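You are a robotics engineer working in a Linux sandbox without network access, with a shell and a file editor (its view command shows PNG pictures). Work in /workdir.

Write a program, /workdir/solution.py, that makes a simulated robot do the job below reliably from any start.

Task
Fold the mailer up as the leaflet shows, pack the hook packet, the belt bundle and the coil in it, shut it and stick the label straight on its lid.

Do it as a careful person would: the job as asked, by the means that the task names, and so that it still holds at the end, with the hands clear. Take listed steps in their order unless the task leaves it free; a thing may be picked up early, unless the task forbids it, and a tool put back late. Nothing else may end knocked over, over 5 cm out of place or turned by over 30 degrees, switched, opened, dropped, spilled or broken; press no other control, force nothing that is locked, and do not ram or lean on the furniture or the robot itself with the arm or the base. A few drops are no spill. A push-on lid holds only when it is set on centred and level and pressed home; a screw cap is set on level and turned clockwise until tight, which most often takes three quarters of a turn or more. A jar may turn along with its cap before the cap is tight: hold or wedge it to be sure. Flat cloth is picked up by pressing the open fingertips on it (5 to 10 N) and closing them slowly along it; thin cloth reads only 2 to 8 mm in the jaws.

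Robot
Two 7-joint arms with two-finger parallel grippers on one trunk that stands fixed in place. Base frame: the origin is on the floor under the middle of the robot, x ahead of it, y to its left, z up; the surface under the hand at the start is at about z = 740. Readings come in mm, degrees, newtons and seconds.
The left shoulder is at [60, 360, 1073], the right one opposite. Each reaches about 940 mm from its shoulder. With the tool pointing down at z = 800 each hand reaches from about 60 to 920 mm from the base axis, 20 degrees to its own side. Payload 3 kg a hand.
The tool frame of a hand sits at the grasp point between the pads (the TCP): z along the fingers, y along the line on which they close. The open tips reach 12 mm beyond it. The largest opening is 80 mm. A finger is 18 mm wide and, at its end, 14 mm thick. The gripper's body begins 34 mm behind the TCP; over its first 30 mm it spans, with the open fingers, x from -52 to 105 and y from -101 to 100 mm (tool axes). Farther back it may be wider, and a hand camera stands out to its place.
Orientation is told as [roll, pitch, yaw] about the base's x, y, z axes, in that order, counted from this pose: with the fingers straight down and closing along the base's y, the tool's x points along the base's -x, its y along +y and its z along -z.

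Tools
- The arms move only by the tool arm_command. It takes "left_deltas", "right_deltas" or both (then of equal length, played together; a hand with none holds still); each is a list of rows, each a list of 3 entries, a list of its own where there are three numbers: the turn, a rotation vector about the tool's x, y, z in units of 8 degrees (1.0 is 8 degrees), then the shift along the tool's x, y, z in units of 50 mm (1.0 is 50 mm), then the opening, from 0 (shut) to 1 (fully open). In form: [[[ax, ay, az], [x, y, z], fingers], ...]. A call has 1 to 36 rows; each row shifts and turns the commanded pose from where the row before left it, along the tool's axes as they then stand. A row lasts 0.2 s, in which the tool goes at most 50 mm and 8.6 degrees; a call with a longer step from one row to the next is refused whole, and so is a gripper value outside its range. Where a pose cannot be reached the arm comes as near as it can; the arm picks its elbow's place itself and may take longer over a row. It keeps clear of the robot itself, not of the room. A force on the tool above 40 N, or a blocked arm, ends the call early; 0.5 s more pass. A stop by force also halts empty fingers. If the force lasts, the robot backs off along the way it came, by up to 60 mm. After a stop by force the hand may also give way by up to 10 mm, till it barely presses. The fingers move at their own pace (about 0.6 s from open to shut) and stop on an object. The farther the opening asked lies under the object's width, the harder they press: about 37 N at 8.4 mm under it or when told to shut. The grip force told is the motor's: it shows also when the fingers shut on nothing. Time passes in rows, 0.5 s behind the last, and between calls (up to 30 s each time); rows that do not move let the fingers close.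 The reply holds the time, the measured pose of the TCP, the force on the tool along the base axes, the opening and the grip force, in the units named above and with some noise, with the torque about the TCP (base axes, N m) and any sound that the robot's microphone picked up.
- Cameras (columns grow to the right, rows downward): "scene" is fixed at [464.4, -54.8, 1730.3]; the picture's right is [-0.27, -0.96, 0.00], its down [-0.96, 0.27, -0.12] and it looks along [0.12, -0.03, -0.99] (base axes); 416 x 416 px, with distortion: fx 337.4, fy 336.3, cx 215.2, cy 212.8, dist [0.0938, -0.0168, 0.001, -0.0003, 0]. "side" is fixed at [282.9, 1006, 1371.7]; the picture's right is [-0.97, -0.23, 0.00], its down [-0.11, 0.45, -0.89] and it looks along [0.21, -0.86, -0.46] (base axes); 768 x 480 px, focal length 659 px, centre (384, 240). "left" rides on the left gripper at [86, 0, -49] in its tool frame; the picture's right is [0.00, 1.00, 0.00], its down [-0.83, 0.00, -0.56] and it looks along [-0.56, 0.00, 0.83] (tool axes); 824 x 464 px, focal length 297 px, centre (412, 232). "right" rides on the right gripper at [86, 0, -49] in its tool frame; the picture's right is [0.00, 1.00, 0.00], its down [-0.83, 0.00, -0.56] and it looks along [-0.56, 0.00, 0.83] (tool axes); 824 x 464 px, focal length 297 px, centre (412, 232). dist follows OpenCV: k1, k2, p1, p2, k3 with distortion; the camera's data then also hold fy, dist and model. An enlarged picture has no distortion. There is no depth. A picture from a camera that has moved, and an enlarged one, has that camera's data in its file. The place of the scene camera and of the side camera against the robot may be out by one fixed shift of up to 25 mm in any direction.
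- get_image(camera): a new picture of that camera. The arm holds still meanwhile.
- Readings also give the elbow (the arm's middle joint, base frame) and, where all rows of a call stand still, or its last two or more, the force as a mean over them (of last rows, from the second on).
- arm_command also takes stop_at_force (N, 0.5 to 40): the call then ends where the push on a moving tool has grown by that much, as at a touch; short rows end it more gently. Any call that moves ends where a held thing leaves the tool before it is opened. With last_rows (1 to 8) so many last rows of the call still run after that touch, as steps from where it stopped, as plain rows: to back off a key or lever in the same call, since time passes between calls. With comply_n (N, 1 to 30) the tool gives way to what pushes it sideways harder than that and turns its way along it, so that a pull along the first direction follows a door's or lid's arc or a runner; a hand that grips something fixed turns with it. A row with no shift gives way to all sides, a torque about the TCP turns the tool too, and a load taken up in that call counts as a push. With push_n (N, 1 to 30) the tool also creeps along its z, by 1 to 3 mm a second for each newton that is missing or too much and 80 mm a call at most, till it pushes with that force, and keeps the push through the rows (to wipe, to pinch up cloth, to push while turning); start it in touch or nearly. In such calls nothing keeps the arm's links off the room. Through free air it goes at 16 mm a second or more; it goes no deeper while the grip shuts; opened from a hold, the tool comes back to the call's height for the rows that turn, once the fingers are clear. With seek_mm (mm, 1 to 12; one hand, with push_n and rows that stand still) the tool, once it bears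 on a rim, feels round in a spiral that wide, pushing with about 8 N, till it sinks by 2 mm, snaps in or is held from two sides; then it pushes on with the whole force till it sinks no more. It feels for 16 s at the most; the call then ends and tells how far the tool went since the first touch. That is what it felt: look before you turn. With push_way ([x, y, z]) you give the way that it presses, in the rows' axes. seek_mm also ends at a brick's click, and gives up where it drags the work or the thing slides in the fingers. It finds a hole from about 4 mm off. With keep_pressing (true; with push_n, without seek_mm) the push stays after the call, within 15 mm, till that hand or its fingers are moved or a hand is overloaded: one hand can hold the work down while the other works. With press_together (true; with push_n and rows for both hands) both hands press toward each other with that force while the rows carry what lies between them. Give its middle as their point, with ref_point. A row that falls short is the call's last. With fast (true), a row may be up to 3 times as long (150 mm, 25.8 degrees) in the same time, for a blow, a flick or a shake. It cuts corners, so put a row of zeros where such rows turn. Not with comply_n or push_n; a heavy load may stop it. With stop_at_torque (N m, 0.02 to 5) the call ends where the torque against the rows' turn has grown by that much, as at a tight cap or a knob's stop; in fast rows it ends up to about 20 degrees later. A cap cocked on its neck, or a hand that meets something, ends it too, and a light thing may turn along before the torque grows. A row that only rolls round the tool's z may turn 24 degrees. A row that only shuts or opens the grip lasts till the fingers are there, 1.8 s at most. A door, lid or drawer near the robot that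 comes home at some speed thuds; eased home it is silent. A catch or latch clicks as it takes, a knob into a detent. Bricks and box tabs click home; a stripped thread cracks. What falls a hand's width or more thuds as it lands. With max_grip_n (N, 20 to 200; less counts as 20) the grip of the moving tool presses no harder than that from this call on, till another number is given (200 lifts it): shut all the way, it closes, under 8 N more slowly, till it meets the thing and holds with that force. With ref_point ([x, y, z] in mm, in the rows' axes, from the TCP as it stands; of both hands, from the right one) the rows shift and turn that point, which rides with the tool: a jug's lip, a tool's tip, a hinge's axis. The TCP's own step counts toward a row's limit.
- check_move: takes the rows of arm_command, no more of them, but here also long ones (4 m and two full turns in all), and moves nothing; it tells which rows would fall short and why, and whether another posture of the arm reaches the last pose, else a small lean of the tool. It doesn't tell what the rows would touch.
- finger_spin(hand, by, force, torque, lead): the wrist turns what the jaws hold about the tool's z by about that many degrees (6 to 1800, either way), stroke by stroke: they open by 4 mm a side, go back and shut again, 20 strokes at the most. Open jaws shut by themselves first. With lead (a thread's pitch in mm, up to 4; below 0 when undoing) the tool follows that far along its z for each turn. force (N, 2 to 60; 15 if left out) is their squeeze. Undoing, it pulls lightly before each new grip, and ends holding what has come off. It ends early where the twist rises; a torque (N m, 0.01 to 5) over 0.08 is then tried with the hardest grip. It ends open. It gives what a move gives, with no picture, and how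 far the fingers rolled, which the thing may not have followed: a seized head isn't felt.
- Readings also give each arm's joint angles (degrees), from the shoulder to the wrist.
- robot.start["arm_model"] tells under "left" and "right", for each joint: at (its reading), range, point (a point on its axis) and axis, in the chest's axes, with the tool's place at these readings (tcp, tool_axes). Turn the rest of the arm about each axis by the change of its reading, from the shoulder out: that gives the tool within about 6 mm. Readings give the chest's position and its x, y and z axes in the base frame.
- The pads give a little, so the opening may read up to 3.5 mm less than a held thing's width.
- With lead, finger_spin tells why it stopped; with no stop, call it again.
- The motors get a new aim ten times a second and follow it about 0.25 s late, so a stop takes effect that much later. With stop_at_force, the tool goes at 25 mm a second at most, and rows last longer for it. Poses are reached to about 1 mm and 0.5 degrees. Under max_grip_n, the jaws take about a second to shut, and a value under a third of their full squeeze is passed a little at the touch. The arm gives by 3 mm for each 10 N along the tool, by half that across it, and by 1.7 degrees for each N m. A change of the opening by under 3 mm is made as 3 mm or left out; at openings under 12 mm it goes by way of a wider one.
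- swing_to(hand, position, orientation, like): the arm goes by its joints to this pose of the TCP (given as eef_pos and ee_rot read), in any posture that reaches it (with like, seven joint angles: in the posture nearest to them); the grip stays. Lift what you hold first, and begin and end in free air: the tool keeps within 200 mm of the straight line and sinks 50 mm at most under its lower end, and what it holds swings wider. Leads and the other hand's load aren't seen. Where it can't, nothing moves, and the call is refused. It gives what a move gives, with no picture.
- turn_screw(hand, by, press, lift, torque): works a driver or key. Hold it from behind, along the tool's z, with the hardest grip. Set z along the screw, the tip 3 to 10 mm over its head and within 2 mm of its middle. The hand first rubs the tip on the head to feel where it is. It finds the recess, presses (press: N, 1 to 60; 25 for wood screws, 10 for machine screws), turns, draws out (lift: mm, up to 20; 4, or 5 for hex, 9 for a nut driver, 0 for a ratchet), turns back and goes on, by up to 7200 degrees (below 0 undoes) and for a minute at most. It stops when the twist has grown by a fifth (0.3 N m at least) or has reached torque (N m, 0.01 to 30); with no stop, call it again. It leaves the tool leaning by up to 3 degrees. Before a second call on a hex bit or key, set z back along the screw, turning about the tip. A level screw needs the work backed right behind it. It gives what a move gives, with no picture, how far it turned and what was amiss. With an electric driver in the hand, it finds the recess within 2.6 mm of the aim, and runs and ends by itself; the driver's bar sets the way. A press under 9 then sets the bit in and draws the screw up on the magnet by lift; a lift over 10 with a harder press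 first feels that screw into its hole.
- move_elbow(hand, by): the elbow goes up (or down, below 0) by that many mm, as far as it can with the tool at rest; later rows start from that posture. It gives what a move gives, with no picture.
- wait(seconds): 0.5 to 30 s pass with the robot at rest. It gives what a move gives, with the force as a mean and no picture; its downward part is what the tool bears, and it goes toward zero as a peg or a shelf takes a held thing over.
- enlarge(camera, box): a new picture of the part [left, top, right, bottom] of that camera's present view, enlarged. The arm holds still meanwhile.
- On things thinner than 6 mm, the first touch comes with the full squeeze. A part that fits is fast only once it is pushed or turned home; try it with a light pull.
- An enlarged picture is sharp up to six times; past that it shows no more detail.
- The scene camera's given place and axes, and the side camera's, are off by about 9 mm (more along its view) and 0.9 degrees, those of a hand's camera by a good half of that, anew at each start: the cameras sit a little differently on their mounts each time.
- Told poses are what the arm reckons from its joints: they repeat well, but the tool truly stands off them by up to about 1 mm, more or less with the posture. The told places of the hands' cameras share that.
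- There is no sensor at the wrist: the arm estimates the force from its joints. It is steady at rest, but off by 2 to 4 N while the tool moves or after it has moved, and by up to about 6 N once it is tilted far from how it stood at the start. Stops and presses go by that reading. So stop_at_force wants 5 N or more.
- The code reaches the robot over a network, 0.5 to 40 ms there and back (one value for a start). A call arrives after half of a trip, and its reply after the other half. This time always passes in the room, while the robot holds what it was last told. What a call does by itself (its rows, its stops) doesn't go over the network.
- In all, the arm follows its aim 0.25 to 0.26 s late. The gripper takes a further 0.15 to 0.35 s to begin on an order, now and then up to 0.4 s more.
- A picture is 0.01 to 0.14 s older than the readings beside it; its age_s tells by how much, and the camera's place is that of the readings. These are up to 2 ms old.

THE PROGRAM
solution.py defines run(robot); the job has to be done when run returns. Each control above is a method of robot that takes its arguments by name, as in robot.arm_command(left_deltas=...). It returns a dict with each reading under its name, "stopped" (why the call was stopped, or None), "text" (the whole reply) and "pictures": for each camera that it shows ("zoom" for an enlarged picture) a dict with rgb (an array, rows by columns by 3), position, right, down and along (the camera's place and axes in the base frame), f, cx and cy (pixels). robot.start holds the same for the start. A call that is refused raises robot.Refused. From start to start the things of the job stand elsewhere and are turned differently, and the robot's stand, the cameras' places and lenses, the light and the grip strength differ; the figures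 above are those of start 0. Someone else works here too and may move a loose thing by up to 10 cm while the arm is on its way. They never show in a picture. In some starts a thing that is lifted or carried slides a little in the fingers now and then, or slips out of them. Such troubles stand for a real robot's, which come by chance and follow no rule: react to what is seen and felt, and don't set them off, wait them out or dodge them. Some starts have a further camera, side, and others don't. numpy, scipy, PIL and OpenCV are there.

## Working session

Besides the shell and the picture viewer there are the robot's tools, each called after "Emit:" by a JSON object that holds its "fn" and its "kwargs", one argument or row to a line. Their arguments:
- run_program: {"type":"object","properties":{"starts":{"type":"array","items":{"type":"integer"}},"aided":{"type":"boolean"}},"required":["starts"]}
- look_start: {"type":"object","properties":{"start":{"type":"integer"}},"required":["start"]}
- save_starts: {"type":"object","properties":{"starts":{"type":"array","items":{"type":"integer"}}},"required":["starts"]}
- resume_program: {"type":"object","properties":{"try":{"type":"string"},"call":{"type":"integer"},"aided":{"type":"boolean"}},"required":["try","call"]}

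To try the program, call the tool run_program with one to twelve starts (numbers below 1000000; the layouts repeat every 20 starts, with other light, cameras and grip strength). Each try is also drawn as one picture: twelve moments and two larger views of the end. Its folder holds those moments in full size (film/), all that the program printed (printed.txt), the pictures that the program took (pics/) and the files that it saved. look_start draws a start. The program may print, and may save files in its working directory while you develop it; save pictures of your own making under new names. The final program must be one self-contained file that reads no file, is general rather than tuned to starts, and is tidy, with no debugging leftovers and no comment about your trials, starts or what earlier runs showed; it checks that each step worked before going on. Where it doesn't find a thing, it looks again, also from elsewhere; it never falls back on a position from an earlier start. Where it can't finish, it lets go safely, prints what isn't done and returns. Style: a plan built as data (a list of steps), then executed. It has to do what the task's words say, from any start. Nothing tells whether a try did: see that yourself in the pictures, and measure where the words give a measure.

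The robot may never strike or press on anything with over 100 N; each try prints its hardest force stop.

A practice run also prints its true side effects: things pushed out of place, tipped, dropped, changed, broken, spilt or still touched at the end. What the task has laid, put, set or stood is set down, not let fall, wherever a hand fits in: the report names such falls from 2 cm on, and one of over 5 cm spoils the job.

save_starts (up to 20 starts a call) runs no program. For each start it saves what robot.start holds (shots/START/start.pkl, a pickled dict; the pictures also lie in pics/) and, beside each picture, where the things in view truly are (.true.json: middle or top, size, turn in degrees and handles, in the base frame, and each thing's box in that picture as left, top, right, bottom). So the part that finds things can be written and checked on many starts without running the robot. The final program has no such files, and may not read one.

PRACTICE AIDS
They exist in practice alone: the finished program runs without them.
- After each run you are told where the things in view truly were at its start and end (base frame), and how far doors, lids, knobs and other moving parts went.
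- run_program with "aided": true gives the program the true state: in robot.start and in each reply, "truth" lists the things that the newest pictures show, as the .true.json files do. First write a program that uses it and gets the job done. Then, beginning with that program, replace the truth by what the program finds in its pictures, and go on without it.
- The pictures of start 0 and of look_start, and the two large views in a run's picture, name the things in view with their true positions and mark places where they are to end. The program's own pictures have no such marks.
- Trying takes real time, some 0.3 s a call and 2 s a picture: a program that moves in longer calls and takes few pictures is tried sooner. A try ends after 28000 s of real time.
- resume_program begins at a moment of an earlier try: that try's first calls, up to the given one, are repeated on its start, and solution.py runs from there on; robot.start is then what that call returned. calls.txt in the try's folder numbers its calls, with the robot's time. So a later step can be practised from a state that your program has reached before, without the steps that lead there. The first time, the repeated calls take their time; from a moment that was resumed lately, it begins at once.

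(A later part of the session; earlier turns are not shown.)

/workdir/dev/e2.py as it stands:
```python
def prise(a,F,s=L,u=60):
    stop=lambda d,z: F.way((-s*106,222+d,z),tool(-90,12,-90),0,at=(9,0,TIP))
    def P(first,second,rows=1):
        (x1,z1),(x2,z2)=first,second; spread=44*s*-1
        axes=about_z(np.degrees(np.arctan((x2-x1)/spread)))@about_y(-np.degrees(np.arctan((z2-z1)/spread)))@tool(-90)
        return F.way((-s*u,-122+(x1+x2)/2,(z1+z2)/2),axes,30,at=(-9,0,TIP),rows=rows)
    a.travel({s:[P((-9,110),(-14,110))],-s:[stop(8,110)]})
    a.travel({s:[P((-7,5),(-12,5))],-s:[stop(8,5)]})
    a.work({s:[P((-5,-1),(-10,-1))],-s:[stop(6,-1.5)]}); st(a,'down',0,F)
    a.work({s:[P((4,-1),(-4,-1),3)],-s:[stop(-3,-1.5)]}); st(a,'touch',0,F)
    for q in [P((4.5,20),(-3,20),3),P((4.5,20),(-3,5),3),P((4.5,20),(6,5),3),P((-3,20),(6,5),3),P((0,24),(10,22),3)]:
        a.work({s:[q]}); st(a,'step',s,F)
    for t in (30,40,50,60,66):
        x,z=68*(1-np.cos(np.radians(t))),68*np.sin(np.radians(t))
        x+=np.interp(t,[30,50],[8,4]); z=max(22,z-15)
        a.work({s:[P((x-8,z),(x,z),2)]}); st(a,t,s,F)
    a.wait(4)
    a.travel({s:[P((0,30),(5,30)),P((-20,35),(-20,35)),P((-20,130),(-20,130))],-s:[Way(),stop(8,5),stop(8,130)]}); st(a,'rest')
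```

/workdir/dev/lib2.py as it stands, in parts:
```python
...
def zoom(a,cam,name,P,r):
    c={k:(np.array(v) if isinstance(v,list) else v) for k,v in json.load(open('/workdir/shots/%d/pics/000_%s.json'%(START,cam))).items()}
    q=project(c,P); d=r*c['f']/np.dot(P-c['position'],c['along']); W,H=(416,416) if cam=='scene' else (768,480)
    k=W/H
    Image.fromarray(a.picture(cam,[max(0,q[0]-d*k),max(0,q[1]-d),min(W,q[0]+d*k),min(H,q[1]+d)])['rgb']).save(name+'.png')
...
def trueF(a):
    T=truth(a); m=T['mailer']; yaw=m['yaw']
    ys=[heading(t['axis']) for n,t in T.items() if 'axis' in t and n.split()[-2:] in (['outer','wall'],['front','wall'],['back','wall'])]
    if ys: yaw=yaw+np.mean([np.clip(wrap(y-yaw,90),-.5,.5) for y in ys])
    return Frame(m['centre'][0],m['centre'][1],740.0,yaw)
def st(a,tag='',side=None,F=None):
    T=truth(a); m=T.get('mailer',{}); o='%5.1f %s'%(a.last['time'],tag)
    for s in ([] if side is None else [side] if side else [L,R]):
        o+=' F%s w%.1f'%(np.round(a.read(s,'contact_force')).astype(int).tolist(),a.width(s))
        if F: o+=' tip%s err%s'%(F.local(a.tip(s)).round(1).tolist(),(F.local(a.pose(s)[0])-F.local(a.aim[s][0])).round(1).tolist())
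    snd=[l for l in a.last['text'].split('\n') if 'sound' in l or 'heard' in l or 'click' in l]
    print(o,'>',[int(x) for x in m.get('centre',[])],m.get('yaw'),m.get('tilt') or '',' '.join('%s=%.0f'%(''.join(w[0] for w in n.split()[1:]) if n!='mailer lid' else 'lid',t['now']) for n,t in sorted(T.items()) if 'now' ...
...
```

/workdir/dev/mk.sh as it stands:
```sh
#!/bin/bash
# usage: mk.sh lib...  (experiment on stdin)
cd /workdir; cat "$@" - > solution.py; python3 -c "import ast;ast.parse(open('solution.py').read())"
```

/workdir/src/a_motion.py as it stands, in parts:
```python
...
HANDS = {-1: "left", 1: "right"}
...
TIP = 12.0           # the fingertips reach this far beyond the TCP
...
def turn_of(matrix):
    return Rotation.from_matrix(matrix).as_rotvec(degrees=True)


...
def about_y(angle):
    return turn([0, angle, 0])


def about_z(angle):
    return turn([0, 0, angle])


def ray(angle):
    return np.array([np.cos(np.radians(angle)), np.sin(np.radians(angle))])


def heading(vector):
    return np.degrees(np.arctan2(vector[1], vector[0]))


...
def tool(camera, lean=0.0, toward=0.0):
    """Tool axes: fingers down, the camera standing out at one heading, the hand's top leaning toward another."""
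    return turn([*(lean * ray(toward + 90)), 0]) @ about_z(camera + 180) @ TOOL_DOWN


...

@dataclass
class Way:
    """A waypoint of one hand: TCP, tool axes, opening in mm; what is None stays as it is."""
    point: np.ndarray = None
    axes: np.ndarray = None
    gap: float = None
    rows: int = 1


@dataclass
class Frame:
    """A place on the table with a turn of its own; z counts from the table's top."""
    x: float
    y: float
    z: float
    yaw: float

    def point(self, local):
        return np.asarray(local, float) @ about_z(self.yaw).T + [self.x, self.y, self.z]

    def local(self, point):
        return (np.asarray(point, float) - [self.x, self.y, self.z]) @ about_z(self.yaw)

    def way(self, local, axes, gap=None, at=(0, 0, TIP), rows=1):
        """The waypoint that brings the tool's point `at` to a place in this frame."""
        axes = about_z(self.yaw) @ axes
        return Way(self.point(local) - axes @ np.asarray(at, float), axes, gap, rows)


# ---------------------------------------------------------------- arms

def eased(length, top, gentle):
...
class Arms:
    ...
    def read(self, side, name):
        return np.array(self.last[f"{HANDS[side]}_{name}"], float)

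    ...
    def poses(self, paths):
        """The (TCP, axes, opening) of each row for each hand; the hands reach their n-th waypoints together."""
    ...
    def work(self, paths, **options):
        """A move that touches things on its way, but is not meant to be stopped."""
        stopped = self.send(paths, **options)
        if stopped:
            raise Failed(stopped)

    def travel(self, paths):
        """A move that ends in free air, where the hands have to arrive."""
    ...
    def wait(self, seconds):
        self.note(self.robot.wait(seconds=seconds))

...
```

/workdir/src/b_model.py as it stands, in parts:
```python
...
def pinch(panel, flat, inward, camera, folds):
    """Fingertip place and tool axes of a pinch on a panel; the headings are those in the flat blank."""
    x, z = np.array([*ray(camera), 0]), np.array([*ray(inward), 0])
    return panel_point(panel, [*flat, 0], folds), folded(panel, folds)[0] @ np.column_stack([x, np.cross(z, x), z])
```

Emit:
{"fn": "run_program", "kwargs": {
  "starts": [0],
  "aided": true
}}

```text
start 0: the program ran to its end; ended at 13 s after 8 calls; force stops 1, the hardest at 40 N; side effects: none; picture: runs/036_start0/film.png
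truly, at the start (base frame, mm): mailer middle [458.0, -29.0, 741.0], turned -102.0 degrees; hook packet middle [670.0, 162.0, 748.0], turned -180.0 degrees; mailer inside top [462.0, -30.0, 743.0], turned -102.0 degrees; belt bundle middle [433.0, 276.0, 748.0], turned 98.0 degrees; coil middle [629.0, 254.0, 748.0], turned -105.0 degrees; label middle [618.0, -351.0, 815.0], turned -90.0 degrees; mailer left inner wall middle [501.0, 179.0, 741.0], turned to 0.0 degrees (shut 90.0, open 0.0); mailer right back ear middle [518.0, -168.0, 741.0], turned to 0.0 degrees (shut 90.0, open 0.0); mailer right wall top middle [422.0, -202.0, 741.0], turned to 0.0 degrees (shut 90.0, open 0.0); mailer right outer wall middle [430.0, -164.0, 741.0], turned to -0.0 degrees (shut 90.0, open 0.0); mailer left wall top middle [494.0, 143.0, 741.0], turned to 0.0 degrees (shut 90.0, open 0.0); mailer right inner wall middle [414.0, -238.0, 741.0], turned to 0.0 degrees (shut 90.0, open 0.0); mailer right lid wing middle [605.0, -180.0, 741.0], turned to 0.0 degrees (shut 90.0, open 0.0); mailer left outer wall middle [486.0, 106.0, 741.0], turned to -0.0 degrees (shut 90.0, open 0.0); mailer right front ear middle [347.0, -133.0, 741.0], turned to -0.0 degrees (shut 90.0, open 0.0); mailer left front ear middle [398.0, 110.0, 741.0], turned to -0.0 degrees (shut 90.0, open 0.0)
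truly, at the end (base frame, mm): mailer middle [475.0, 0.0, 742.0], turned -91.0 degrees; hook packet middle [670.0, 169.0, 748.0], turned 179.0 degrees; mailer inside top [479.0, 0.0, 743.0], turned -91.0 degrees; belt bundle middle [433.0, 276.0, 748.0], turned 98.0 degrees; coil middle [629.0, 254.0, 748.0], turned -105.0 degrees; label middle [618.0, -351.0, 815.0], turned -90.0 degrees; mailer right lid wing middle [648.0, -120.0, 742.0], turned to 0.0 degrees (shut 90.0, open 0.0); mailer front wall middle [387.0, 1.0, 742.0], turned to 0.0 degrees (shut 90.0, open 0.0); mailer right front ear middle [386.0, -123.0, 742.0], turned to 0.0 degrees (shut 90.0, open 0.0); mailer tuck flap middle [734.0, -4.0, 741.0], turned to 0.0 degrees (shut 90.0, open 0.0); mailer lid middle [650.0, -3.0, 742.0], turned to 0.0 degrees (shut 90.0, open 0.0); mailer right back ear middle [560.0, -125.0, 742.0], turned to 0.1 degrees (shut 90.0, open 0.0); mailer right outer wall middle [473.0, -138.0, 742.0], turned to 0.0 degrees (shut 90.0, open 0.0); mailer back wall middle [564.0, -2.0, 742.0], turned to -0.0 degrees (shut 90.0, open 0.0); mailer right wall top middle [472.0, -176.0, 742.0], turned to 0.0 degrees (shut 90.0, open 0.0); mailer left front ear middle [390.0, 125.0, 742.0], turned to 0.1 degrees (shut 90.0, open 0.0)
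truly, parts that move: mailer left inner wall turns from 90 (shut) to 0 (open) degrees: 0 at the start, 0 to 0 on the way, -0 at the end; mailer right back ear turns from 90 (shut) to 0 (open) degrees: 0 at the start, 0 to 0.1 on the way, 0.1 at the end; mailer right wall top turns from 90 (shut) to 0 (open) degrees: 0 at the start, 0 to 0 on the way, 0 at the end; mailer right outer wall turns from 90 (shut) to 0 (open) degrees: -0 at the start, -0 to -0 on the way, 0 at the end; mailer left wall top turns from 90 (shut) to 0 (open) degrees: 0 at the start, 0 to 0 on the way, 0 at the end; mailer right inner wall turns from 90 (shut) to 0 (open) degrees: 0 at the start, 0 to 0 on the way, -0 at the end; mailer right lid wing turns from 90 (shut) to 0 (open) degrees: 0 at the start, 0 to 0 on the way, 0 at the end; mailer left outer wall turns from 90 (shut) to 0 (open) degrees: -0 at the start, -0 to -0 on the way, 0 at the end
  4.7 cage F[-2, 0, 1] w0.0 tip[-163.7, -65.2, 0.4] err[0.3, -0.6, -0.2] F[1, -1, -1] w0.0 tip[164.4, 64.7, 0.4] err[0.4, 0.2, -0.2] > [458, -29, 741] -102.0  
  6.5 moved F[-1, 0, -2] w0.0 tip[-164.5, -64.4, 0.7] err[-0.5, 0.1, 0.1] F[0, 1, -1] w0.0 tip[163.9, 64.3, 0.1] err[-0.1, -0.2, -0.5] > [475, 0, 742] -91.0  
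  8.2 up > [475, 0, 742] -91.0  
FAILED stopped in row 1 (left hand): the force on the tool passed its limit at 40 N (the readings are from after the stop); the commanded pose is now the measured one
```

```bash
cd /workdir; cut -c1-260 runs/036_start0/calls.txt; ls runs/036_start0/film
```

```text
1 2.3 s arm_command
2 3.8 s arm_command
3 4.7 s arm_command
4 6.5 s arm_command
5 8.2 s arm_command
6 10.4 s arm_command
7 11.9 s arm_command
8 12.9 s arm_command
00_0s.png
01_0s.png
02_6s.png
03_6s.png
04_6s.png
05_6s.png
06_12s.png
07_12s.png
08_12s.png
09_12s.png
10_13s.png
11_13s.png
```

View /workdir/runs/036_start0/film.png

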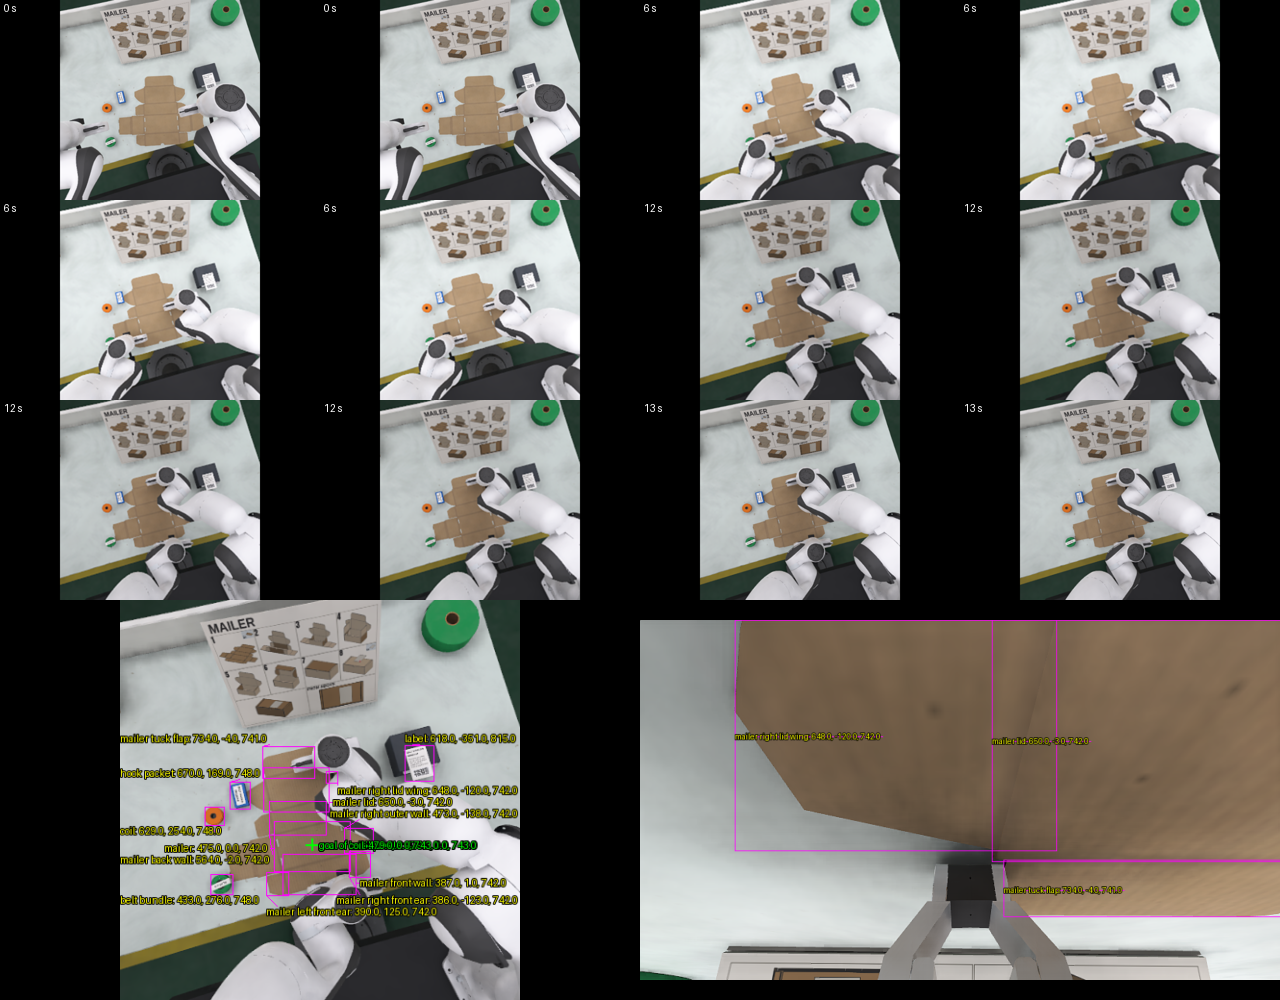

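```bash
cd /workdir; sed -i 's/a.work({s:\[P((-5,-1),(-10,-1))\],-s:\[stop(6,-1.5)\]})/a.work({s:[P((-5,-.5),(-10,-.5),5)],-s:[stop(6,-1)]})/; s/P((4,-1),(-4,-1),3)\],-s:\[stop(-3,-1.5)/P((4,-.3),(-4,-.3),5)],-s:[stop(-3,-1)/' dev/e2.py
dev/mk.sh src/a_motion.py src/b_model.py dev/lib2.py dev/e2.py <<'E'
def exp(a):
    G=Frame(475,0,740.4,-90.7)
    prise(a,G)
E
```

```text
(no output)
```

Emit:
{"fn": "resume_program", "kwargs": {
  "try": "runs/036_start0",
  "call": 5,
  "aided": true
}}

```text
start 0: the program ran to its end; ended at 35 s after 18 calls; force stops 0; side effects: none; picture: runs/037_start0/film.png
truly, at the start (base frame, mm): mailer middle [458.0, -29.0, 741.0], turned -102.0 degrees; hook packet middle [670.0, 162.0, 748.0], turned -180.0 degrees; mailer inside top [462.0, -30.0, 743.0], turned -102.0 degrees; belt bundle middle [433.0, 276.0, 748.0], turned 98.0 degrees; coil middle [629.0, 254.0, 748.0], turned -105.0 degrees; label middle [618.0, -351.0, 815.0], turned -90.0 degrees; mailer left inner wall middle [501.0, 179.0, 741.0], turned to 0.0 degrees (shut 90.0, open 0.0); mailer right back ear middle [518.0, -168.0, 741.0], turned to 0.0 degrees (shut 90.0, open 0.0); mailer right wall top middle [422.0, -202.0, 741.0], turned to 0.0 degrees (shut 90.0, open 0.0); mailer right outer wall middle [430.0, -164.0, 741.0], turned to -0.0 degrees (shut 90.0, open 0.0); mailer left wall top middle [494.0, 143.0, 741.0], turned to 0.0 degrees (shut 90.0, open 0.0); mailer right inner wall middle [414.0, -238.0, 741.0], turned to 0.0 degrees (shut 90.0, open 0.0); mailer right lid wing middle [605.0, -180.0, 741.0], turned to 0.0 degrees (shut 90.0, open 0.0); mailer left outer wall middle [486.0, 106.0, 741.0], turned to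 -0.0 degrees (shut 90.0, open 0.0); mailer right front ear middle [347.0, -133.0, 741.0], turned to -0.0 degrees (shut 90.0, open 0.0); mailer left front ear middle [398.0, 110.0, 741.0], turned to -0.0 degrees (shut 90.0, open 0.0)
truly, at the end (base frame, mm): mailer middle [475.0, 4.0, 742.0], turned -92.0 degrees; hook packet middle [670.0, 169.0, 748.0], turned 179.0 degrees; mailer inside top [479.0, 3.0, 743.0], turned -92.0 degrees; belt bundle middle [433.0, 278.0, 748.0], turned 99.0 degrees; coil middle [629.0, 254.0, 748.0], turned -105.0 degrees; label middle [618.0, -351.0, 815.0], turned -90.0 degrees; mailer right front ear middle [391.0, -118.0, 761.0], turned to 0.0 degrees (shut 90.0, open 0.0); mailer front wall middle [394.0, 6.0, 762.0], turned to 37.1 degrees (shut 90.0, open 0.0); mailer right lid wing middle [646.0, -120.0, 742.0], turned to 0.0 degrees (shut 90.0, open 0.0); mailer tuck flap middle [734.0, -5.0, 742.0], turned to 0.0 degrees (shut 90.0, open 0.0); mailer lid middle [651.0, -2.0, 742.0], turned to -0.0 degrees (shut 90.0, open 0.0); mailer right back ear middle [558.0, -123.0, 742.0], turned to 0.1 degrees (shut 90.0, open 0.0); mailer right outer wall middle [471.0, -134.0, 742.0], turned to 0.2 degrees (shut 90.0, open 0.0); mailer back wall middle [564.0, 0.0, 742.0], turned to -0.0 degrees (shut 90.0, open 0.0); mailer right wall top middle [469.0, -172.0, 742.0], turned to -0.0 degrees (shut 90.0, open 0.0); mailer left front ear middle [399.0, 130.0, 761.0], turned to 0.1 degrees (shut 90.0, open 0.0)
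truly, parts that move: mailer left inner wall turns from 90 (shut) to 0 (open) degrees: 0 at the start, 0 to 0 on the way, -0 at the end; mailer right back ear turns from 90 (shut) to 0 (open) degrees: 0 at the start, 0 to 0.1 on the way, 0.1 at the end; mailer right wall top turns from 90 (shut) to 0 (open) degrees: 0 at the start, 0 to 0 on the way, -0 at the end; mailer right outer wall turns from 90 (shut) to 0 (open) degrees: -0 at the start, -0 to 0.3 on the way, 0.2 at the end; mailer left wall top turns from 90 (shut) to 0 (open) degrees: 0 at the start, 0 to 0 on the way, 0 at the end; mailer right inner wall turns from 90 (shut) to 0 (open) degrees: 0 at the start, 0 to 0 on the way, -0 at the end; mailer right lid wing turns from 90 (shut) to 0 (open) degrees: 0 at the start, -0.3 to 0.2 on the way, 0 at the end; mailer left outer wall turns from 90 (shut) to 0 (open) degrees: -0 at the start, -0 to -0 on the way, 0 at the end
 15.3 down F[0, 0, 0] w29.9 tip[59.2, -138.2, 0.0] err[0.2, 0.3, 0.5] F[-1, -1, 0] w0.0 tip[106.3, 237.1, 0.9] err[0.3, 0.3, -0.0] > [475, 0, 742] -91.0  
 16.8 touch F[-7, 2, 2] w29.9 tip[57.6, -133.4, 0.0] err[-0.8, -2.6, 0.3] F[6, 1, 1] w0.0 tip[107.5, 230.6, 1.8] err[1.5, 2.7, 0.9] > [478, 0, 742] -91.0  
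 17.9 step F[-6, 1, 0] w29.9 tip[58.2, -132.7, 19.8] err[-0.2, -2.6, -0.2] > [478, -1, 750] -91.0 5 bw=2 lid=2
 19.5 step F[-6, 2, -1] w29.9 tip[58.9, -132.2, 12.1] err[0.4, -2.1, -0.4] > [477, -2, 751] -91.0 5 bw=2 lid=2
 20.8 step F[-8, 0, 0] w29.9 tip[61.0, -129.2, 12.6] err[0.7, -3.5, 0.0] > [478, -2, 750] -91.0 5 bw=3 lid=3
 21.9 step F[-10, 0, 1] w29.7 tip[63.0, -134.0, 12.1] err[1.2, -4.8, -0.5] > [480, -1, 748] -91.0 6 bw=4 fw=2 lid=3
 23.3 step F[-12, 0, 1] w29.7 tip[62.5, -129.8, 22.9] err[0.6, -4.1, -0.1] > [482, 2, 756] -92.0 11 bw=8 fw=4 lid=4
 24.2 30 F[-18, 1, 3] w29.7 tip[62.6, -124.5, 21.9] err[1.1, -6.8, -0.1] > [485, 2, 752] -92.0 10 bw=10 fw=9 lid=2
 25.1 40 F[-20, 0, 4] w29.7 tip[62.6, -121.0, 28.8] err[1.1, -8.1, 0.1] > [486, 2, 752] -92.0 11 bw=11 fw=13 lid=2
 26.1 50 F[-7, 0, 2] w29.9 tip[62.8, -109.6, 37.4] err[1.2, -3.1, 0.3] > [480, 2, 744] -92.0 2 bw=2 fw=48
 27.0 60 F[-6, 0, 0] w29.9 tip[62.0, -99.4, 44.4] err[0.4, -2.6, 0.5] > [479, 3, 743] -92.0 2 bw=2 fw=60
 27.9 66 F[-5, 0, 1] w29.9 tip[63.0, -91.9, 47.8] err[1.4, -1.4, 0.7] > [478, 3, 743] -92.0 2 bw=2 fw=68
 35.2 rest > [475, 4, 742] -92.0  fw=37
```

```bash
cd /workdir
python3 - <<'E'
s=open('src/a_motion.py').read()
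a=s.index('@dataclass\nclass Frame'); b=s.index('# ---------------------------------------------------------------- arms')
s=s[:a]+'''@dataclass
class Frame:
    """A place with axes of its own."""
    origin: np.ndarray
    axes: np.ndarray

    @classmethod
    def level(cls, x, y, z, yaw):
        return cls(np.array([x, y, z], float), about_z(yaw))

    @property
    def yaw(self):
        return heading(self.axes[:, 0])

    def point(self, local):
        return np.asarray(local, float) @ self.axes.T + self.origin

    def local(self, point):
        return (np.asarray(point, float) - self.origin) @ self.axes

    def turned(self, rotation, pivot):
        """This frame after a rotation about a point, both told in its own axes."""
        return Frame(self.point(pivot - rotation @ pivot), self.axes @ rotation)

    def way(self, local, axes, gap=None, at=(0, 0, TIP), rows=1):
        """The waypoint that brings the tool's point `at` to a place in this frame."""
        axes = self.axes @ axes
        return Way(self.point(local) - axes @ np.asarray(at, float), axes, gap, rows)


'''+s[b:]
open('src/a_motion.py','w').write(s)
s=open('dev/lib2.py').read()
s=s.replace("return Frame(m['centre'][0],m['centre'][1],740.0,yaw)","return Frame.level(m['centre'][0],m['centre'][1],740.4,yaw)")
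s+='''
def check(a,paths):
    rows=a.poses(paths); aim=dict(a.aim); d={}
    for side in rows:
        d[HANDS[side]+'_deltas']=l=[]; rr=rows[side]; k=max(1,-(-len(rr)//34))
        for p,ax,g in rr[k-1::k]+[rr[-1]]:
            b,ba=aim[side]; l.append([(turn_of(ba.T@ax)/8).tolist(),(ba.T@(p-b)/50).tolist(),g/80]); aim[side]=(p,ax)
    print('CHECK',a.robot.check_move(**d)['text'][:500])
def joints(a): print('   J',[a.read(s,'joint angles').round().astype(int).tolist() for s in HANDS])
'''
open('dev/lib2.py','w').write(s)
E
cat > dev/e3.py <<'E'
def backwall(a,F):
    A=lambda G,t,gap,back=0,rows=1: G.way(*pinch('front',(45,-102),90,0,{'front':t}),gap,at=(0,0,TIP+back),rows=rows)
    B=lambda G,b,l,w,gap,back=0,rows=1: G.way(*pinch(('wing',L),(-130,186),0,90,{'back':b,'lid':l,('wing',L):w}),gap,at=(0,0,TIP+back),rows=rows)
    G=F.turned(about_y(12),np.array([175,0,0]))
    a.travel({L:[F.way((-260,100,200),tool(150),60)],R:[F.way((100,-80,200),tool(0),60)]})
    a.travel({L:[B(G,0,0,20,60,90)],R:[A(F,50,60,80)]}); st(a,'pre',0,F); joints(a)
    a.travel({R:[A(F,50,60)]}); st(a,'in',R,F)
    a.work({R:[A(F,50,20,rows=3),A(F,50,0,rows=5)]}); st(a,'pinch',R,F)
    a.work({R:[A(G,50,0,rows=6)]}); st(a,'rolled',R,F)
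    zoom(a,'side','a',F.point((0,80,50)),200)
    a.travel({L:[B(G,0,0,20,60)]}); a.work({L:[B(G,0,0,20,20,rows=3),B(G,0,0,20,0,rows=5)]}); st(a,'pinch',0,F)
    a.work({L:[B(F,30,0,25,0,rows=8)],R:[A(F,50,0)]}); st(a,'30',0,F)
    path=[(45,0,12),(60,0,0),(75,0,0),(90,0,0),(105,-10,0),(120,-22,0),(130,-33,0),(137,-40,0)]
    check(a,{L:[B(F,*q,0) for q in path]})
    for q in path:
        a.work({L:[B(F,*q,0,rows=3)]}); st(a,q,0,F)
    joints(a); zoom(a,'side','b',F.point((0,30,80)),200)
    a.wait(10)
    a.work({L:[B(F,*q,0,rows=2) for q in [(120,-36,0),(100,-30,0),(83,-25,0)]]}); st(a,'back',0,F)
    a.work({L:[B(F,83,-25,0,30,rows=4)]}); a.travel({L:[B(F,83,-25,0,30,60)]}); st(a,'free')
    zoom(a,'side','c',F.point((0,30,80)),200)
E
dev/mk.sh src/a_motion.py src/b_model.py dev/lib2.py dev/e3.py <<'E'
def exp(a):
    backwall(a,Frame.level(475,4,740.4,-92))
E
tail -2 runs/037_start0/calls.txt
```

```text
22 32.5 s wait
23 35.2 s arm_command
```

Emit:
{"fn": "resume_program", "kwargs": {
  "try": "runs/037_start0",
  "call": 23,
  "aided": true
}}

```text
start 0: the program ran to its end; ended at 67 s after 17 calls; force stops 0; side effects: sample box left dust is still touched; picture: runs/038_start0/film.png
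truly, at the start (base frame, mm): mailer middle [458.0, -29.0, 741.0], turned -102.0 degrees; hook packet middle [670.0, 162.0, 748.0], turned -180.0 degrees; mailer inside top [462.0, -30.0, 743.0], turned -102.0 degrees; belt bundle middle [433.0, 276.0, 748.0], turned 98.0 degrees; coil middle [629.0, 254.0, 748.0], turned -105.0 degrees; label middle [618.0, -351.0, 815.0], turned -90.0 degrees; mailer left inner wall middle [501.0, 179.0, 741.0], turned to 0.0 degrees (shut 90.0, open 0.0); mailer right back ear middle [518.0, -168.0, 741.0], turned to 0.0 degrees (shut 90.0, open 0.0); mailer right wall top middle [422.0, -202.0, 741.0], turned to 0.0 degrees (shut 90.0, open 0.0); mailer right outer wall middle [430.0, -164.0, 741.0], turned to -0.0 degrees (shut 90.0, open 0.0); mailer left wall top middle [494.0, 143.0, 741.0], turned to 0.0 degrees (shut 90.0, open 0.0); mailer right inner wall middle [414.0, -238.0, 741.0], turned to 0.0 degrees (shut 90.0, open 0.0); mailer right lid wing middle [605.0, -180.0, 741.0], turned to 0.0 degrees (shut 90.0, open 0.0); mailer left outer wall middle [486.0, 106.0, 741.0], turned to -0.0 degrees (shut 90.0, open 0.0); mailer right front ear middle [347.0, -133.0, 741.0], turned to -0.0 degrees (shut 90.0, open 0.0); mailer left front ear middle [398.0, 110.0, 741.0], turned to -0.0 degrees (shut 90.0, open 0.0)
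truly, at the end (base frame, mm): mailer middle [621.0, -15.0, 1000.0], turned -79.0 degrees; hook packet middle [670.0, 170.0, 748.0], turned 178.0 degrees; mailer inside top [624.0, -14.0, 998.0], turned -79.0 degrees; belt bundle middle [430.0, 280.0, 748.0], turned 93.0 degrees; coil middle [627.0, 257.0, 748.0], turned -107.0 degrees; label middle [618.0, -351.0, 815.0], turned -90.0 degrees; mailer left lid wing middle [631.0, 108.0, 849.0], turned to -0.7 degrees (shut 90.0, open 0.0); mailer left back ear middle [642.0, 116.0, 927.0], turned to 0.1 degrees (shut 90.0, open 0.0); mailer lid middle [654.0, -8.0, 848.0], turned to -52.4 degrees (shut 90.0, open 0.0); mailer left outer wall middle [594.0, 121.0, 1000.0], turned to -1.5 degrees (shut 90.0, open 0.0); mailer left wall top middle [586.0, 158.0, 1000.0], turned to 0.7 degrees (shut 90.0, open 0.0); mailer tuck flap middle [624.0, -13.0, 772.0], turned to 21.4 degrees (shut 90.0, open 0.0); mailer back wall middle [666.0, -5.0, 925.0], turned to -14.5 degrees (shut 90.0, open 0.0); mailer left inner wall middle [579.0, 194.0, 1000.0], turned to 1.0 degrees (shut 90.0, open 0.0); mailer left front ear middle [562.0, 100.0, 1077.0], turned to -0.4 degrees (shut 90.0, open 0.0); mailer right lid wing middle [677.0, -123.0, 848.0], turned to 1.2 degrees (shut 90.0, open 0.0)
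truly, parts that move: mailer left inner wall turns from 90 (shut) to 0 (open) degrees: 0 at the start, 0 to 1 on the way, 1 at the end; mailer right back ear turns from 90 (shut) to 0 (open) degrees: 0 at the start, 0 to 0.1 on the way, 0.1 at the end; mailer right wall top turns from 90 (shut) to 0 (open) degrees: 0 at the start, 0 to 4.9 on the way, 1.2 at the end; mailer right outer wall turns from 90 (shut) to 0 (open) degrees: -0 at the start, -0 to 2.8 on the way, 1.7 at the end; mailer left wall top turns from 90 (shut) to 0 (open) degrees: 0 at the start, 0 to 0.7 on the way, 0.7 at the end; mailer right inner wall turns from 90 (shut) to 0 (open) degrees: 0 at the start, 0 to 0 on the way, -0 at the end; mailer right lid wing turns from 90 (shut) to 0 (open) degrees: 0 at the start, -0.3 to 1.2 on the way, 1.2 at the end; mailer left outer wall turns from 90 (shut) to 0 (open) degrees: -0 at the start, -1.5 to 0.3 on the way, -1.5 at the end
 46.0 pre F[0, 1, 2] w60.0 tip[-194.7, 187.0, 124.5] err[-0.3, 1.0, -0.3] F[0, 2, 0] w59.6 tip[44.8, -137.0, 99.5] err[-0.2, -0.7, -0.0] > [475, 4, 742] -92.0  fw=37
   J [[-44, 50, 52, 110, 30, 43, -209], [-14, 16, 69, 153, -98, 46, 53]]
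 49.2 in F[-2, 1, 1] w59.6 tip[44.8, -84.1, 38.1] err[-0.2, 0.8, -0.2] > [475, 4, 742] -92.0  fw=37
 52.1 pinch F[0, 2, 3] w2.5 tip[44.7, -84.1, 38.8] err[-0.3, 0.7, 0.4] > [481, 3, 741] -92.0  fw=48
 53.9 rolled F[-2, 1, 1] w2.5 tip[55.7, -84.3, 64.3] err[-0.1, 0.5, -0.2] > [480, 0, 774] -91.0 12 fw=47 row=3 rwt=5
 58.7 pinch F[1, 3, 1] w2.3 tip[-118.5, 186.9, 76.8] err[-0.4, 0.9, -0.3] F[-2, -1, 1] w2.5 tip[56.2, -84.7, 64.4] err[0.4, 0.1, -0.1] > [480, -2, 775] -92.0 12 fw=48 llw=20 row=3 rwt=4
 61.0 30 F[4, 4, 2] w2.3 tip[-128.2, 162.2, 82.2] err[-1.7, 1.9, 0.8] F[-7, -4, 7] w2.5 tip[45.4, -87.0, 39.7] err[0.4, -2.2, 1.4] > [477, 2, 749] -92.0 7 bw=11 fw=57 llw=26 lid=12 row=2
CHECK left hand would fall short: row 2, 3, 4, 5 (row 2: joint 2, 7 at its end (1 is at the shoulder); short by 11.0 mm and 11.0 degrees; another posture of the arm reaches the last pose)
 62.2 (45, 0, 12) F[8, 4, 4] w2.3 tip[-129.8, 156.2, 91.7] err[-0.1, 13.8, -7.0] F[-8, -3, 6] w2.5 tip[45.3, -87.4, 39.6] err[0.3, -2.6, 1.3] > [476, 2, 750] -92.0 9 bw=15 fw=58 llw=22 lid=12 row=2
FAILED stopped in row 23 (right hand): the held thing left the tool; the commanded pose is now the measured one
```

```bash
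cd /workdir; python3 - <<'E'
import pickle,numpy as np
s=pickle.load(open('shots/0/start.pkl','rb'))
for h in ('left','right'):
    m=s['arm_model'][h]
    print(h, m if not isinstance(m,dict) else '')
    for k,v in m.items():
        if isinstance(v,list) and isinstance(v[0],dict):
            for j in v: print(j)
        else: print(k,v)
E
```

```text
left 
at [6.85, -12.1, 4.72, 139.75, 1.25, 52.31, 10.7]
range [[-164.0, 164.0], [-99.0, 99.0], [-164.0, 164.0], [6.0, 174.0], [-164.0, 164.0], [-33.0, 179.0], [-209.0, 119.0]]
point [[60.0, 360.0, 0.0], [60.0, 360.0, 0.0], [-5.8, 367.9, 309.0], [73.2, 351.6, 326.2], [421.1, 284.0, 156.8], [421.1, 284.0, 156.8], [507.6, 267.7, 49.8]]
axis [[0.0, 0.0, -1.0], [0.1192, 0.9929, 0.0], [0.2081, -0.025, -0.9778], [0.1986, 0.9799, 0.0172], [-0.7777, 0.1469, 0.6113], [0.1856, 0.9826, -0.0001], [-0.0001, 0.0001, 1.0]]
slides [False, False, False, False, False, False, False]
tcp [507.6, 267.7, -50.2]
tool_axes [[-1.0, 0.0, -0.0001], [0.0, 1.0, -0.0001], [0.0001, -0.0001, -1.0]]
right 
at [10.24, -14.9, 9.33, 139.62, 2.82, 55.07, 17.97]
range [[-164.0, 164.0], [-99.0, 99.0], [-164.0, 164.0], [6.0, 174.0], [-164.0, 164.0], [-33.0, 179.0], [-209.0, 119.0]]
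point [[60.0, -360.0, 0.0], [60.0, -360.0, 0.0], [-20.0, -374.4, 305.4], [55.1, -347.3, 326.3], [399.0, -233.8, 174.4], [399.0, -233.8, 174.4], [483.0, -207.2, 67.5]]
axis [[0.0, 0.0, 1.0], [-0.1777, 0.9841, 0.0], [-0.2531, -0.0457, 0.9664], [-0.3296, 0.9432, -0.0417], [0.7821, 0.248, -0.5717], [-0.3033, 0.9529, -0.0014], [0.0015, -0.001, -1.0]]
slides [False, False, False, False, False, False, False]
tcp [483.2, -207.3, -32.5]
tool_axes [[-1.0, 0.0055, -0.0015], [0.0055, 1.0, -0.001], [0.0015, -0.001, -1.0]]
```

```bash
cd /workdir; cat > dev/e3.py <<'E'
def backwall(a,F):
    A=lambda G,t,gap,back=0,rows=1: G.way(*pinch('front',(-40,-102),90,0,{'front':t}),gap,at=(0,0,TIP+back),rows=rows)
    def B(G,b,l,w,gap,back=0,rows=1,bias=0):
        p,ax=pinch(('wing',L),(-129,185),-25,-115,{'back':b,'lid':l,('wing',L):w})
        return G.way(p-bias*np.array([0,*ray(b)]),ax,gap,at=(0,0,TIP+back),rows=rows)
    G=F.turned(about_y(12),np.array([175,0,0]))
    a.travel({L:[F.way((-260,100,200),tool(-110),60)],R:[F.way((50,-80,200),tool(0),60)]})
    a.travel({L:[B(G,0,0,20,60,90)],R:[A(F,50,60,80)]}); st(a,'pre',0,F); joints(a)
    a.travel({R:[A(F,50,60)]}); st(a,'in',R,F)
    a.work({R:[A(F,50,20,rows=3),A(F,50,0,rows=5)]}); st(a,'pinch',R,F)
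    a.work({R:[A(G,50,0,rows=6)]}); st(a,'rolled',R,F)
    shift=np.array([0,5,0]); G=Frame(G.point(shift),G.axes); FB=Frame(F.point(shift),F.axes)
    a.travel({L:[B(G,0,0,20,60)]}); a.work({L:[B(G,0,0,20,20,rows=3),B(G,0,0,20,0,rows=5)]}); st(a,'pinch',0,F)
    a.work({L:[B(FB,30,0,25,0,rows=8,bias=5)],R:[A(F,50,0)]}); st(a,'30',0,F)
    path=[(45,0,12),(60,0,0),(75,0,0),(90,0,0),(105,-10,0),(120,-22,0),(130,-33,0),(137,-40,0)]
    check(a,{L:[B(FB,*q,0) for q in path]})
    for q in path:
        a.work({L:[B(FB,*q,0,rows=3,bias=3)]}); st(a,q,0,F)
    joints(a); zoom(a,'side','b',F.point((0,30,80)),200)
    a.wait(10)
    a.work({L:[B(FB,*q,0,rows=2) for q in [(120,-36,0),(100,-30,0),(83,-25,0)]]}); st(a,'back',0,F)
    a.work({L:[B(FB,83,-25,0,30,rows=4)]}); a.travel({L:[B(FB,83,-25,0,30,60)]}); st(a,'free')
    zoom(a,'side','c',F.point((0,30,80)),200)
E
dev/mk.sh src/a_motion.py src/b_model.py dev/lib2.py dev/e3.py <<'E'
def exp(a):
    backwall(a,Frame.level(475,4,740.4,-92))
E
```

```text
(no output)
```

Emit:
{"fn": "resume_program", "kwargs": {
  "try": "runs/037_start0",
  "call": 23,
  "aided": true
}}

```text
start 0: the program ran to its end; ended at 85 s after 27 calls; force stops 0; side effects: sample box front is still touched; picture: runs/039_start0/film.png
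truly, at the start (base frame, mm): mailer middle [458.0, -29.0, 741.0], turned -102.0 degrees; hook packet middle [670.0, 162.0, 748.0], turned -180.0 degrees; mailer inside top [462.0, -30.0, 743.0], turned -102.0 degrees; belt bundle middle [433.0, 276.0, 748.0], turned 98.0 degrees; coil middle [629.0, 254.0, 748.0], turned -105.0 degrees; label middle [618.0, -351.0, 815.0], turned -90.0 degrees; mailer left inner wall middle [501.0, 179.0, 741.0], turned to 0.0 degrees (shut 90.0, open 0.0); mailer right back ear middle [518.0, -168.0, 741.0], turned to 0.0 degrees (shut 90.0, open 0.0); mailer right wall top middle [422.0, -202.0, 741.0], turned to 0.0 degrees (shut 90.0, open 0.0); mailer right outer wall middle [430.0, -164.0, 741.0], turned to -0.0 degrees (shut 90.0, open 0.0); mailer left wall top middle [494.0, 143.0, 741.0], turned to 0.0 degrees (shut 90.0, open 0.0); mailer right inner wall middle [414.0, -238.0, 741.0], turned to 0.0 degrees (shut 90.0, open 0.0); mailer right lid wing middle [605.0, -180.0, 741.0], turned to 0.0 degrees (shut 90.0, open 0.0); mailer left outer wall middle [486.0, 106.0, 741.0], turned to -0.0 degrees (shut 90.0, open 0.0); mailer right front ear middle [347.0, -133.0, 741.0], turned to -0.0 degrees (shut 90.0, open 0.0); mailer left front ear middle [398.0, 110.0, 741.0], turned to -0.0 degrees (shut 90.0, open 0.0)
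truly, at the end (base frame, mm): mailer middle [481.0, -1.0, 744.0], turned -95.0 degrees; hook packet middle [670.0, 169.0, 748.0], turned 179.0 degrees; mailer inside top [485.0, -2.0, 745.0], turned -95.0 degrees; belt bundle middle [433.0, 278.0, 748.0], turned 99.0 degrees; coil middle [629.0, 254.0, 748.0], turned -105.0 degrees; label middle [618.0, -351.0, 815.0], turned -90.0 degrees; mailer front wall middle [404.0, 5.0, 769.0], turned to 46.5 degrees (shut 90.0, open 0.0); mailer left front ear middle [414.0, 129.0, 765.0], turned to 0.1 degrees (shut 90.0, open 0.0); mailer left outer wall middle [492.0, 136.0, 742.0], turned to 1.5 degrees (shut 90.0, open 0.0); mailer right front ear middle [395.0, -118.0, 771.0], turned to 0.1 degrees (shut 90.0, open 0.0); mailer left back ear middle [578.0, 115.0, 742.0], turned to 1.4 degrees (shut 90.0, open 0.0); mailer left wall top middle [495.0, 174.0, 742.0], turned to 0.1 degrees (shut 90.0, open 0.0); mailer left inner wall middle [498.0, 211.0, 742.0], turned to 0.0 degrees (shut 90.0, open 0.0); mailer left lid wing middle [665.0, 102.0, 742.0], turned to 1.1 degrees (shut 90.0, open 0.0); mailer back wall middle [569.0, -8.0, 744.0], turned to -0.1 degrees (shut 90.0, open 0.0); mailer right outer wall middle [470.0, -139.0, 748.0], turned to 0.5 degrees (shut 90.0, open 0.0)
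truly, parts that move: mailer left inner wall turns from 90 (shut) to 0 (open) degrees: 0 at the start, 0 to 0 on the way, 0 at the end; mailer right back ear turns from 90 (shut) to 0 (open) degrees: 0 at the start, 0 to 0.1 on the way, 0.1 at the end; mailer right wall top turns from 90 (shut) to 0 (open) degrees: 0 at the start, 0 to 0 on the way, -0 at the end; mailer right outer wall turns from 90 (shut) to 0 (open) degrees: -0 at the start, -0 to 2.8 on the way, 0.5 at the end; mailer left wall top turns from 90 (shut) to 0 (open) degrees: 0 at the start, 0 to 0.1 on the way, 0.1 at the end; mailer right inner wall turns from 90 (shut) to 0 (open) degrees: 0 at the start, 0 to 0 on the way, 0 at the end; mailer right lid wing turns from 90 (shut) to 0 (open) degrees: 0 at the start, 0 to 0 on the way, 0 at the end; mailer left outer wall turns from 90 (shut) to 0 (open) degrees: -0 at the start, -0 to 1.7 on the way, 1.5 at the end
-0.1, 0.3, -0.0] > [475, 4, 742] -92.0  fw=37
   J [[-8, 58, 13, 68, 40, 91, -26], [27, 18, 36, 140, -87, 45, 49]]
 44.8 in F[-1, 2, 1] w59.6 tip[-39.6, -84.1, 38.0] err[0.3, 0.7, -0.3] > [475, 4, 742] -92.0  fw=37
 47.8 pinch F[1, 1, 3] w2.5 tip[-39.8, -83.6, 39.3] err[0.2, 1.2, 0.9] > [484, 3, 741] -92.0  fw=47
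 49.5 rolled F[1, 2, -1] w2.5 tip[-26.8, -84.6, 81.9] err[0.4, 0.2, -0.2] > [481, 0, 774] -92.0 12 fw=47 row=3
 55.6 pinch F[0, -1, 2] w0.0 tip[-116.2, 188.7, 76.5] err[1.0, -1.2, -0.1] F[-3, 1, 0] w2.5 tip[-26.5, -84.6, 82.2] err[0.8, 0.3, 0.1] > [479, -6, 773] -94.0 10 fw=46
 57.8 30 F[0, -1, 1] w0.0 tip[-125.2, 159.2, 77.4] err[0.4, -1.0, -0.7] F[-3, -1, 7] w2.8 tip[-40.1, -84.8, 40.6] err[0.0, -0.1, 2.2] > [480, -2, 744] -95.0 1 fw=47 low=2
CHECK every row is in reach
 59.3 (45, 0, 12) F[1, 0, 2] w0.0 tip[-127.7, 143.3, 97.4] err[0.5, -0.8, -0.0] F[-3, 0, 7] w2.8 tip[-40.2, -84.8, 40.5] err[-0.1, -0.1, 2.1] > [480, -2, 744] -95.0 1 fw=47 low=2
 60.9 (60, 0, 0) F[0, -1, 2] w0.0 tip[-128.6, 121.7, 112.7] err[0.5, -1.2, 0.4] F[-2, 1, 6] w2.8 tip[-40.3, -84.7, 40.4] err[-0.2, 0.0, 2.0] > [481, -2, 744] -95.0 1 fw=47 low=2
 62.2 (75, 0, 0) F[1, 0, 2] w0.0 tip[-129.5, 91.5, 125.3] err[-0.5, -0.7, 0.2] F[-2, 1, 6] w2.8 tip[-40.3, -84.7, 40.4] err[-0.2, 0.0, 2.0] > [481, -2, 744] -95.0 1 fw=47 low=2
 63.5 (90, 0, 0) F[0, 0, 2] w0.0 tip[-129.2, 58.5, 129.4] err[-0.3, -0.5, -0.1] F[-2, 1, 5] w2.8 tip[-40.4, -84.7, 40.4] err[-0.3, 0.0, 2.0] > [481, -2, 744] -95.0 1 fw=46 low=2
 64.7 (105, -10, 0) F[1, 0, 2] w0.0 tip[-129.5, 36.1, 126.6] err[-0.6, -0.4, -0.5] F[-2, 1, 6] w2.8 tip[-40.3, -84.6, 40.3] err[-0.2, 0.1, 1.9] > [481, -2, 744] -95.0 1 fw=46 low=2
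 65.8 (120, -22, 0) F[1, 0, 2] w0.0 tip[-128.8, 16.9, 120.2] err[0.2, -0.4, 0.1] F[-2, 1, 5] w2.8 tip[-40.3, -84.6, 40.3] err[-0.2, 0.1, 1.9] > [481, -1, 744] -95.0 1 fw=46 low=2
 66.9 (130, -33, 0) F[1, 0, 3] w0.0 tip[-128.6, 8.7, 114.3] err[0.4, -0.3, 0.7] F[-2, 1, 6] w2.8 tip[-40.4, -84.6, 40.3] err[-0.3, 0.1, 1.9] > [481, -1, 744] -95.0 1 fw=46 low=2
 68.1 (137, -40, 0) F[1, 0, 3] w0.0 tip[-128.4, 2.6, 108.2] err[0.6, -0.5, 0.1] F[-2, 0, 6] w2.8 tip[-40.4, -84.6, 40.3] err[-0.3, 0.1, 1.9] > [481, -1, 744] -95.0 1 fw=46 low=2
   J [[-32, 25, 41, 141, 82, 49, -164], [27, 30, 30, 132, -101, 46, 55]]
 81.7 back F[-1, 0, 2] w0.0 tip[-128.6, 99.4, 122.2] err[0.4, -0.8, -0.4] F[-2, 1, 5] w2.8 tip[-40.0, -84.5, 40.3] err[0.1, 0.2, 1.9] > [481, -1, 744] -95.0 1 fw=46
 85.0 free > [481, -1, 744] -95.0 1 fw=46
```

```bash
cd /workdir; python3 - <<'E'
s=open('dev/e2.py').read()
s=s.replace("for t in (30,40,50,60,66):","for t in (30,40,50,60,70,78,84):").replace("x+=np.interp(t,[30,50],[8,4]); z=max(22,z-15)","x+=np.interp(t,[30,50,84],[8,4,2]); z=max(22,z-np.interp(t,[50,84],[15,19]))").replace("a.wait(4)","a.wait(7); st(a,'held',s,F)")
s=s.replace("P((0,30),(5,30)),P((-20,35),(-20,35))","P((25,42),(33,42),3),P((5,35),(13,35),3),P((-20,35),(-20,35))")
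s=s.replace("; st(a,'step',s,F)","").replace("; st(a,'down',0,F)","")
open('dev/e2.py','w').write(s)
s=open('dev/e3.py').read()
s=s.replace("B(G,0,0,20,60,90)","B(H,0,0,20,80,90)").replace("a.travel({L:[B(G,0,0,20,60)]}); a.work({L:[B(G,0,0,20,20,rows=3),B(G,0,0,20,0,rows=5)]})","zoom(a,'side','a',F.point((0,80,50)),200); a.travel({L:[B(H,0,0,20,80)]}); a.work({L:[B(H,0,0,20,20,rows=3),B(H,0,0,20,0,rows=5)]})")
s=s.replace("    shift=np.array([0,5,0]); G=Frame(G.point(shift),G.axes); FB=Frame(F.point(shift),F.axes)\n","").replace("np.array([175,0,0]))\n","np.array([175,0,0])); H=Frame(G.origin-[0,0,12],G.axes); FB=F\n")
s=s.replace("    check(a,{L:[B(FB,*q,0) for q in path]})\n","").replace("st(a,q,0,F)","st(a,q,L)")
open('dev/e3.py','w').write(s)
E
dev/mk.sh src/a_motion.py src/b_model.py dev/lib2.py dev/e2.py dev/e3.py <<'E'
def exp(a):
    prise(a,Frame.level(475,0,740.4,-90.7))
    backwall(a,trueF(a))
E
```

```text
(no output)
```

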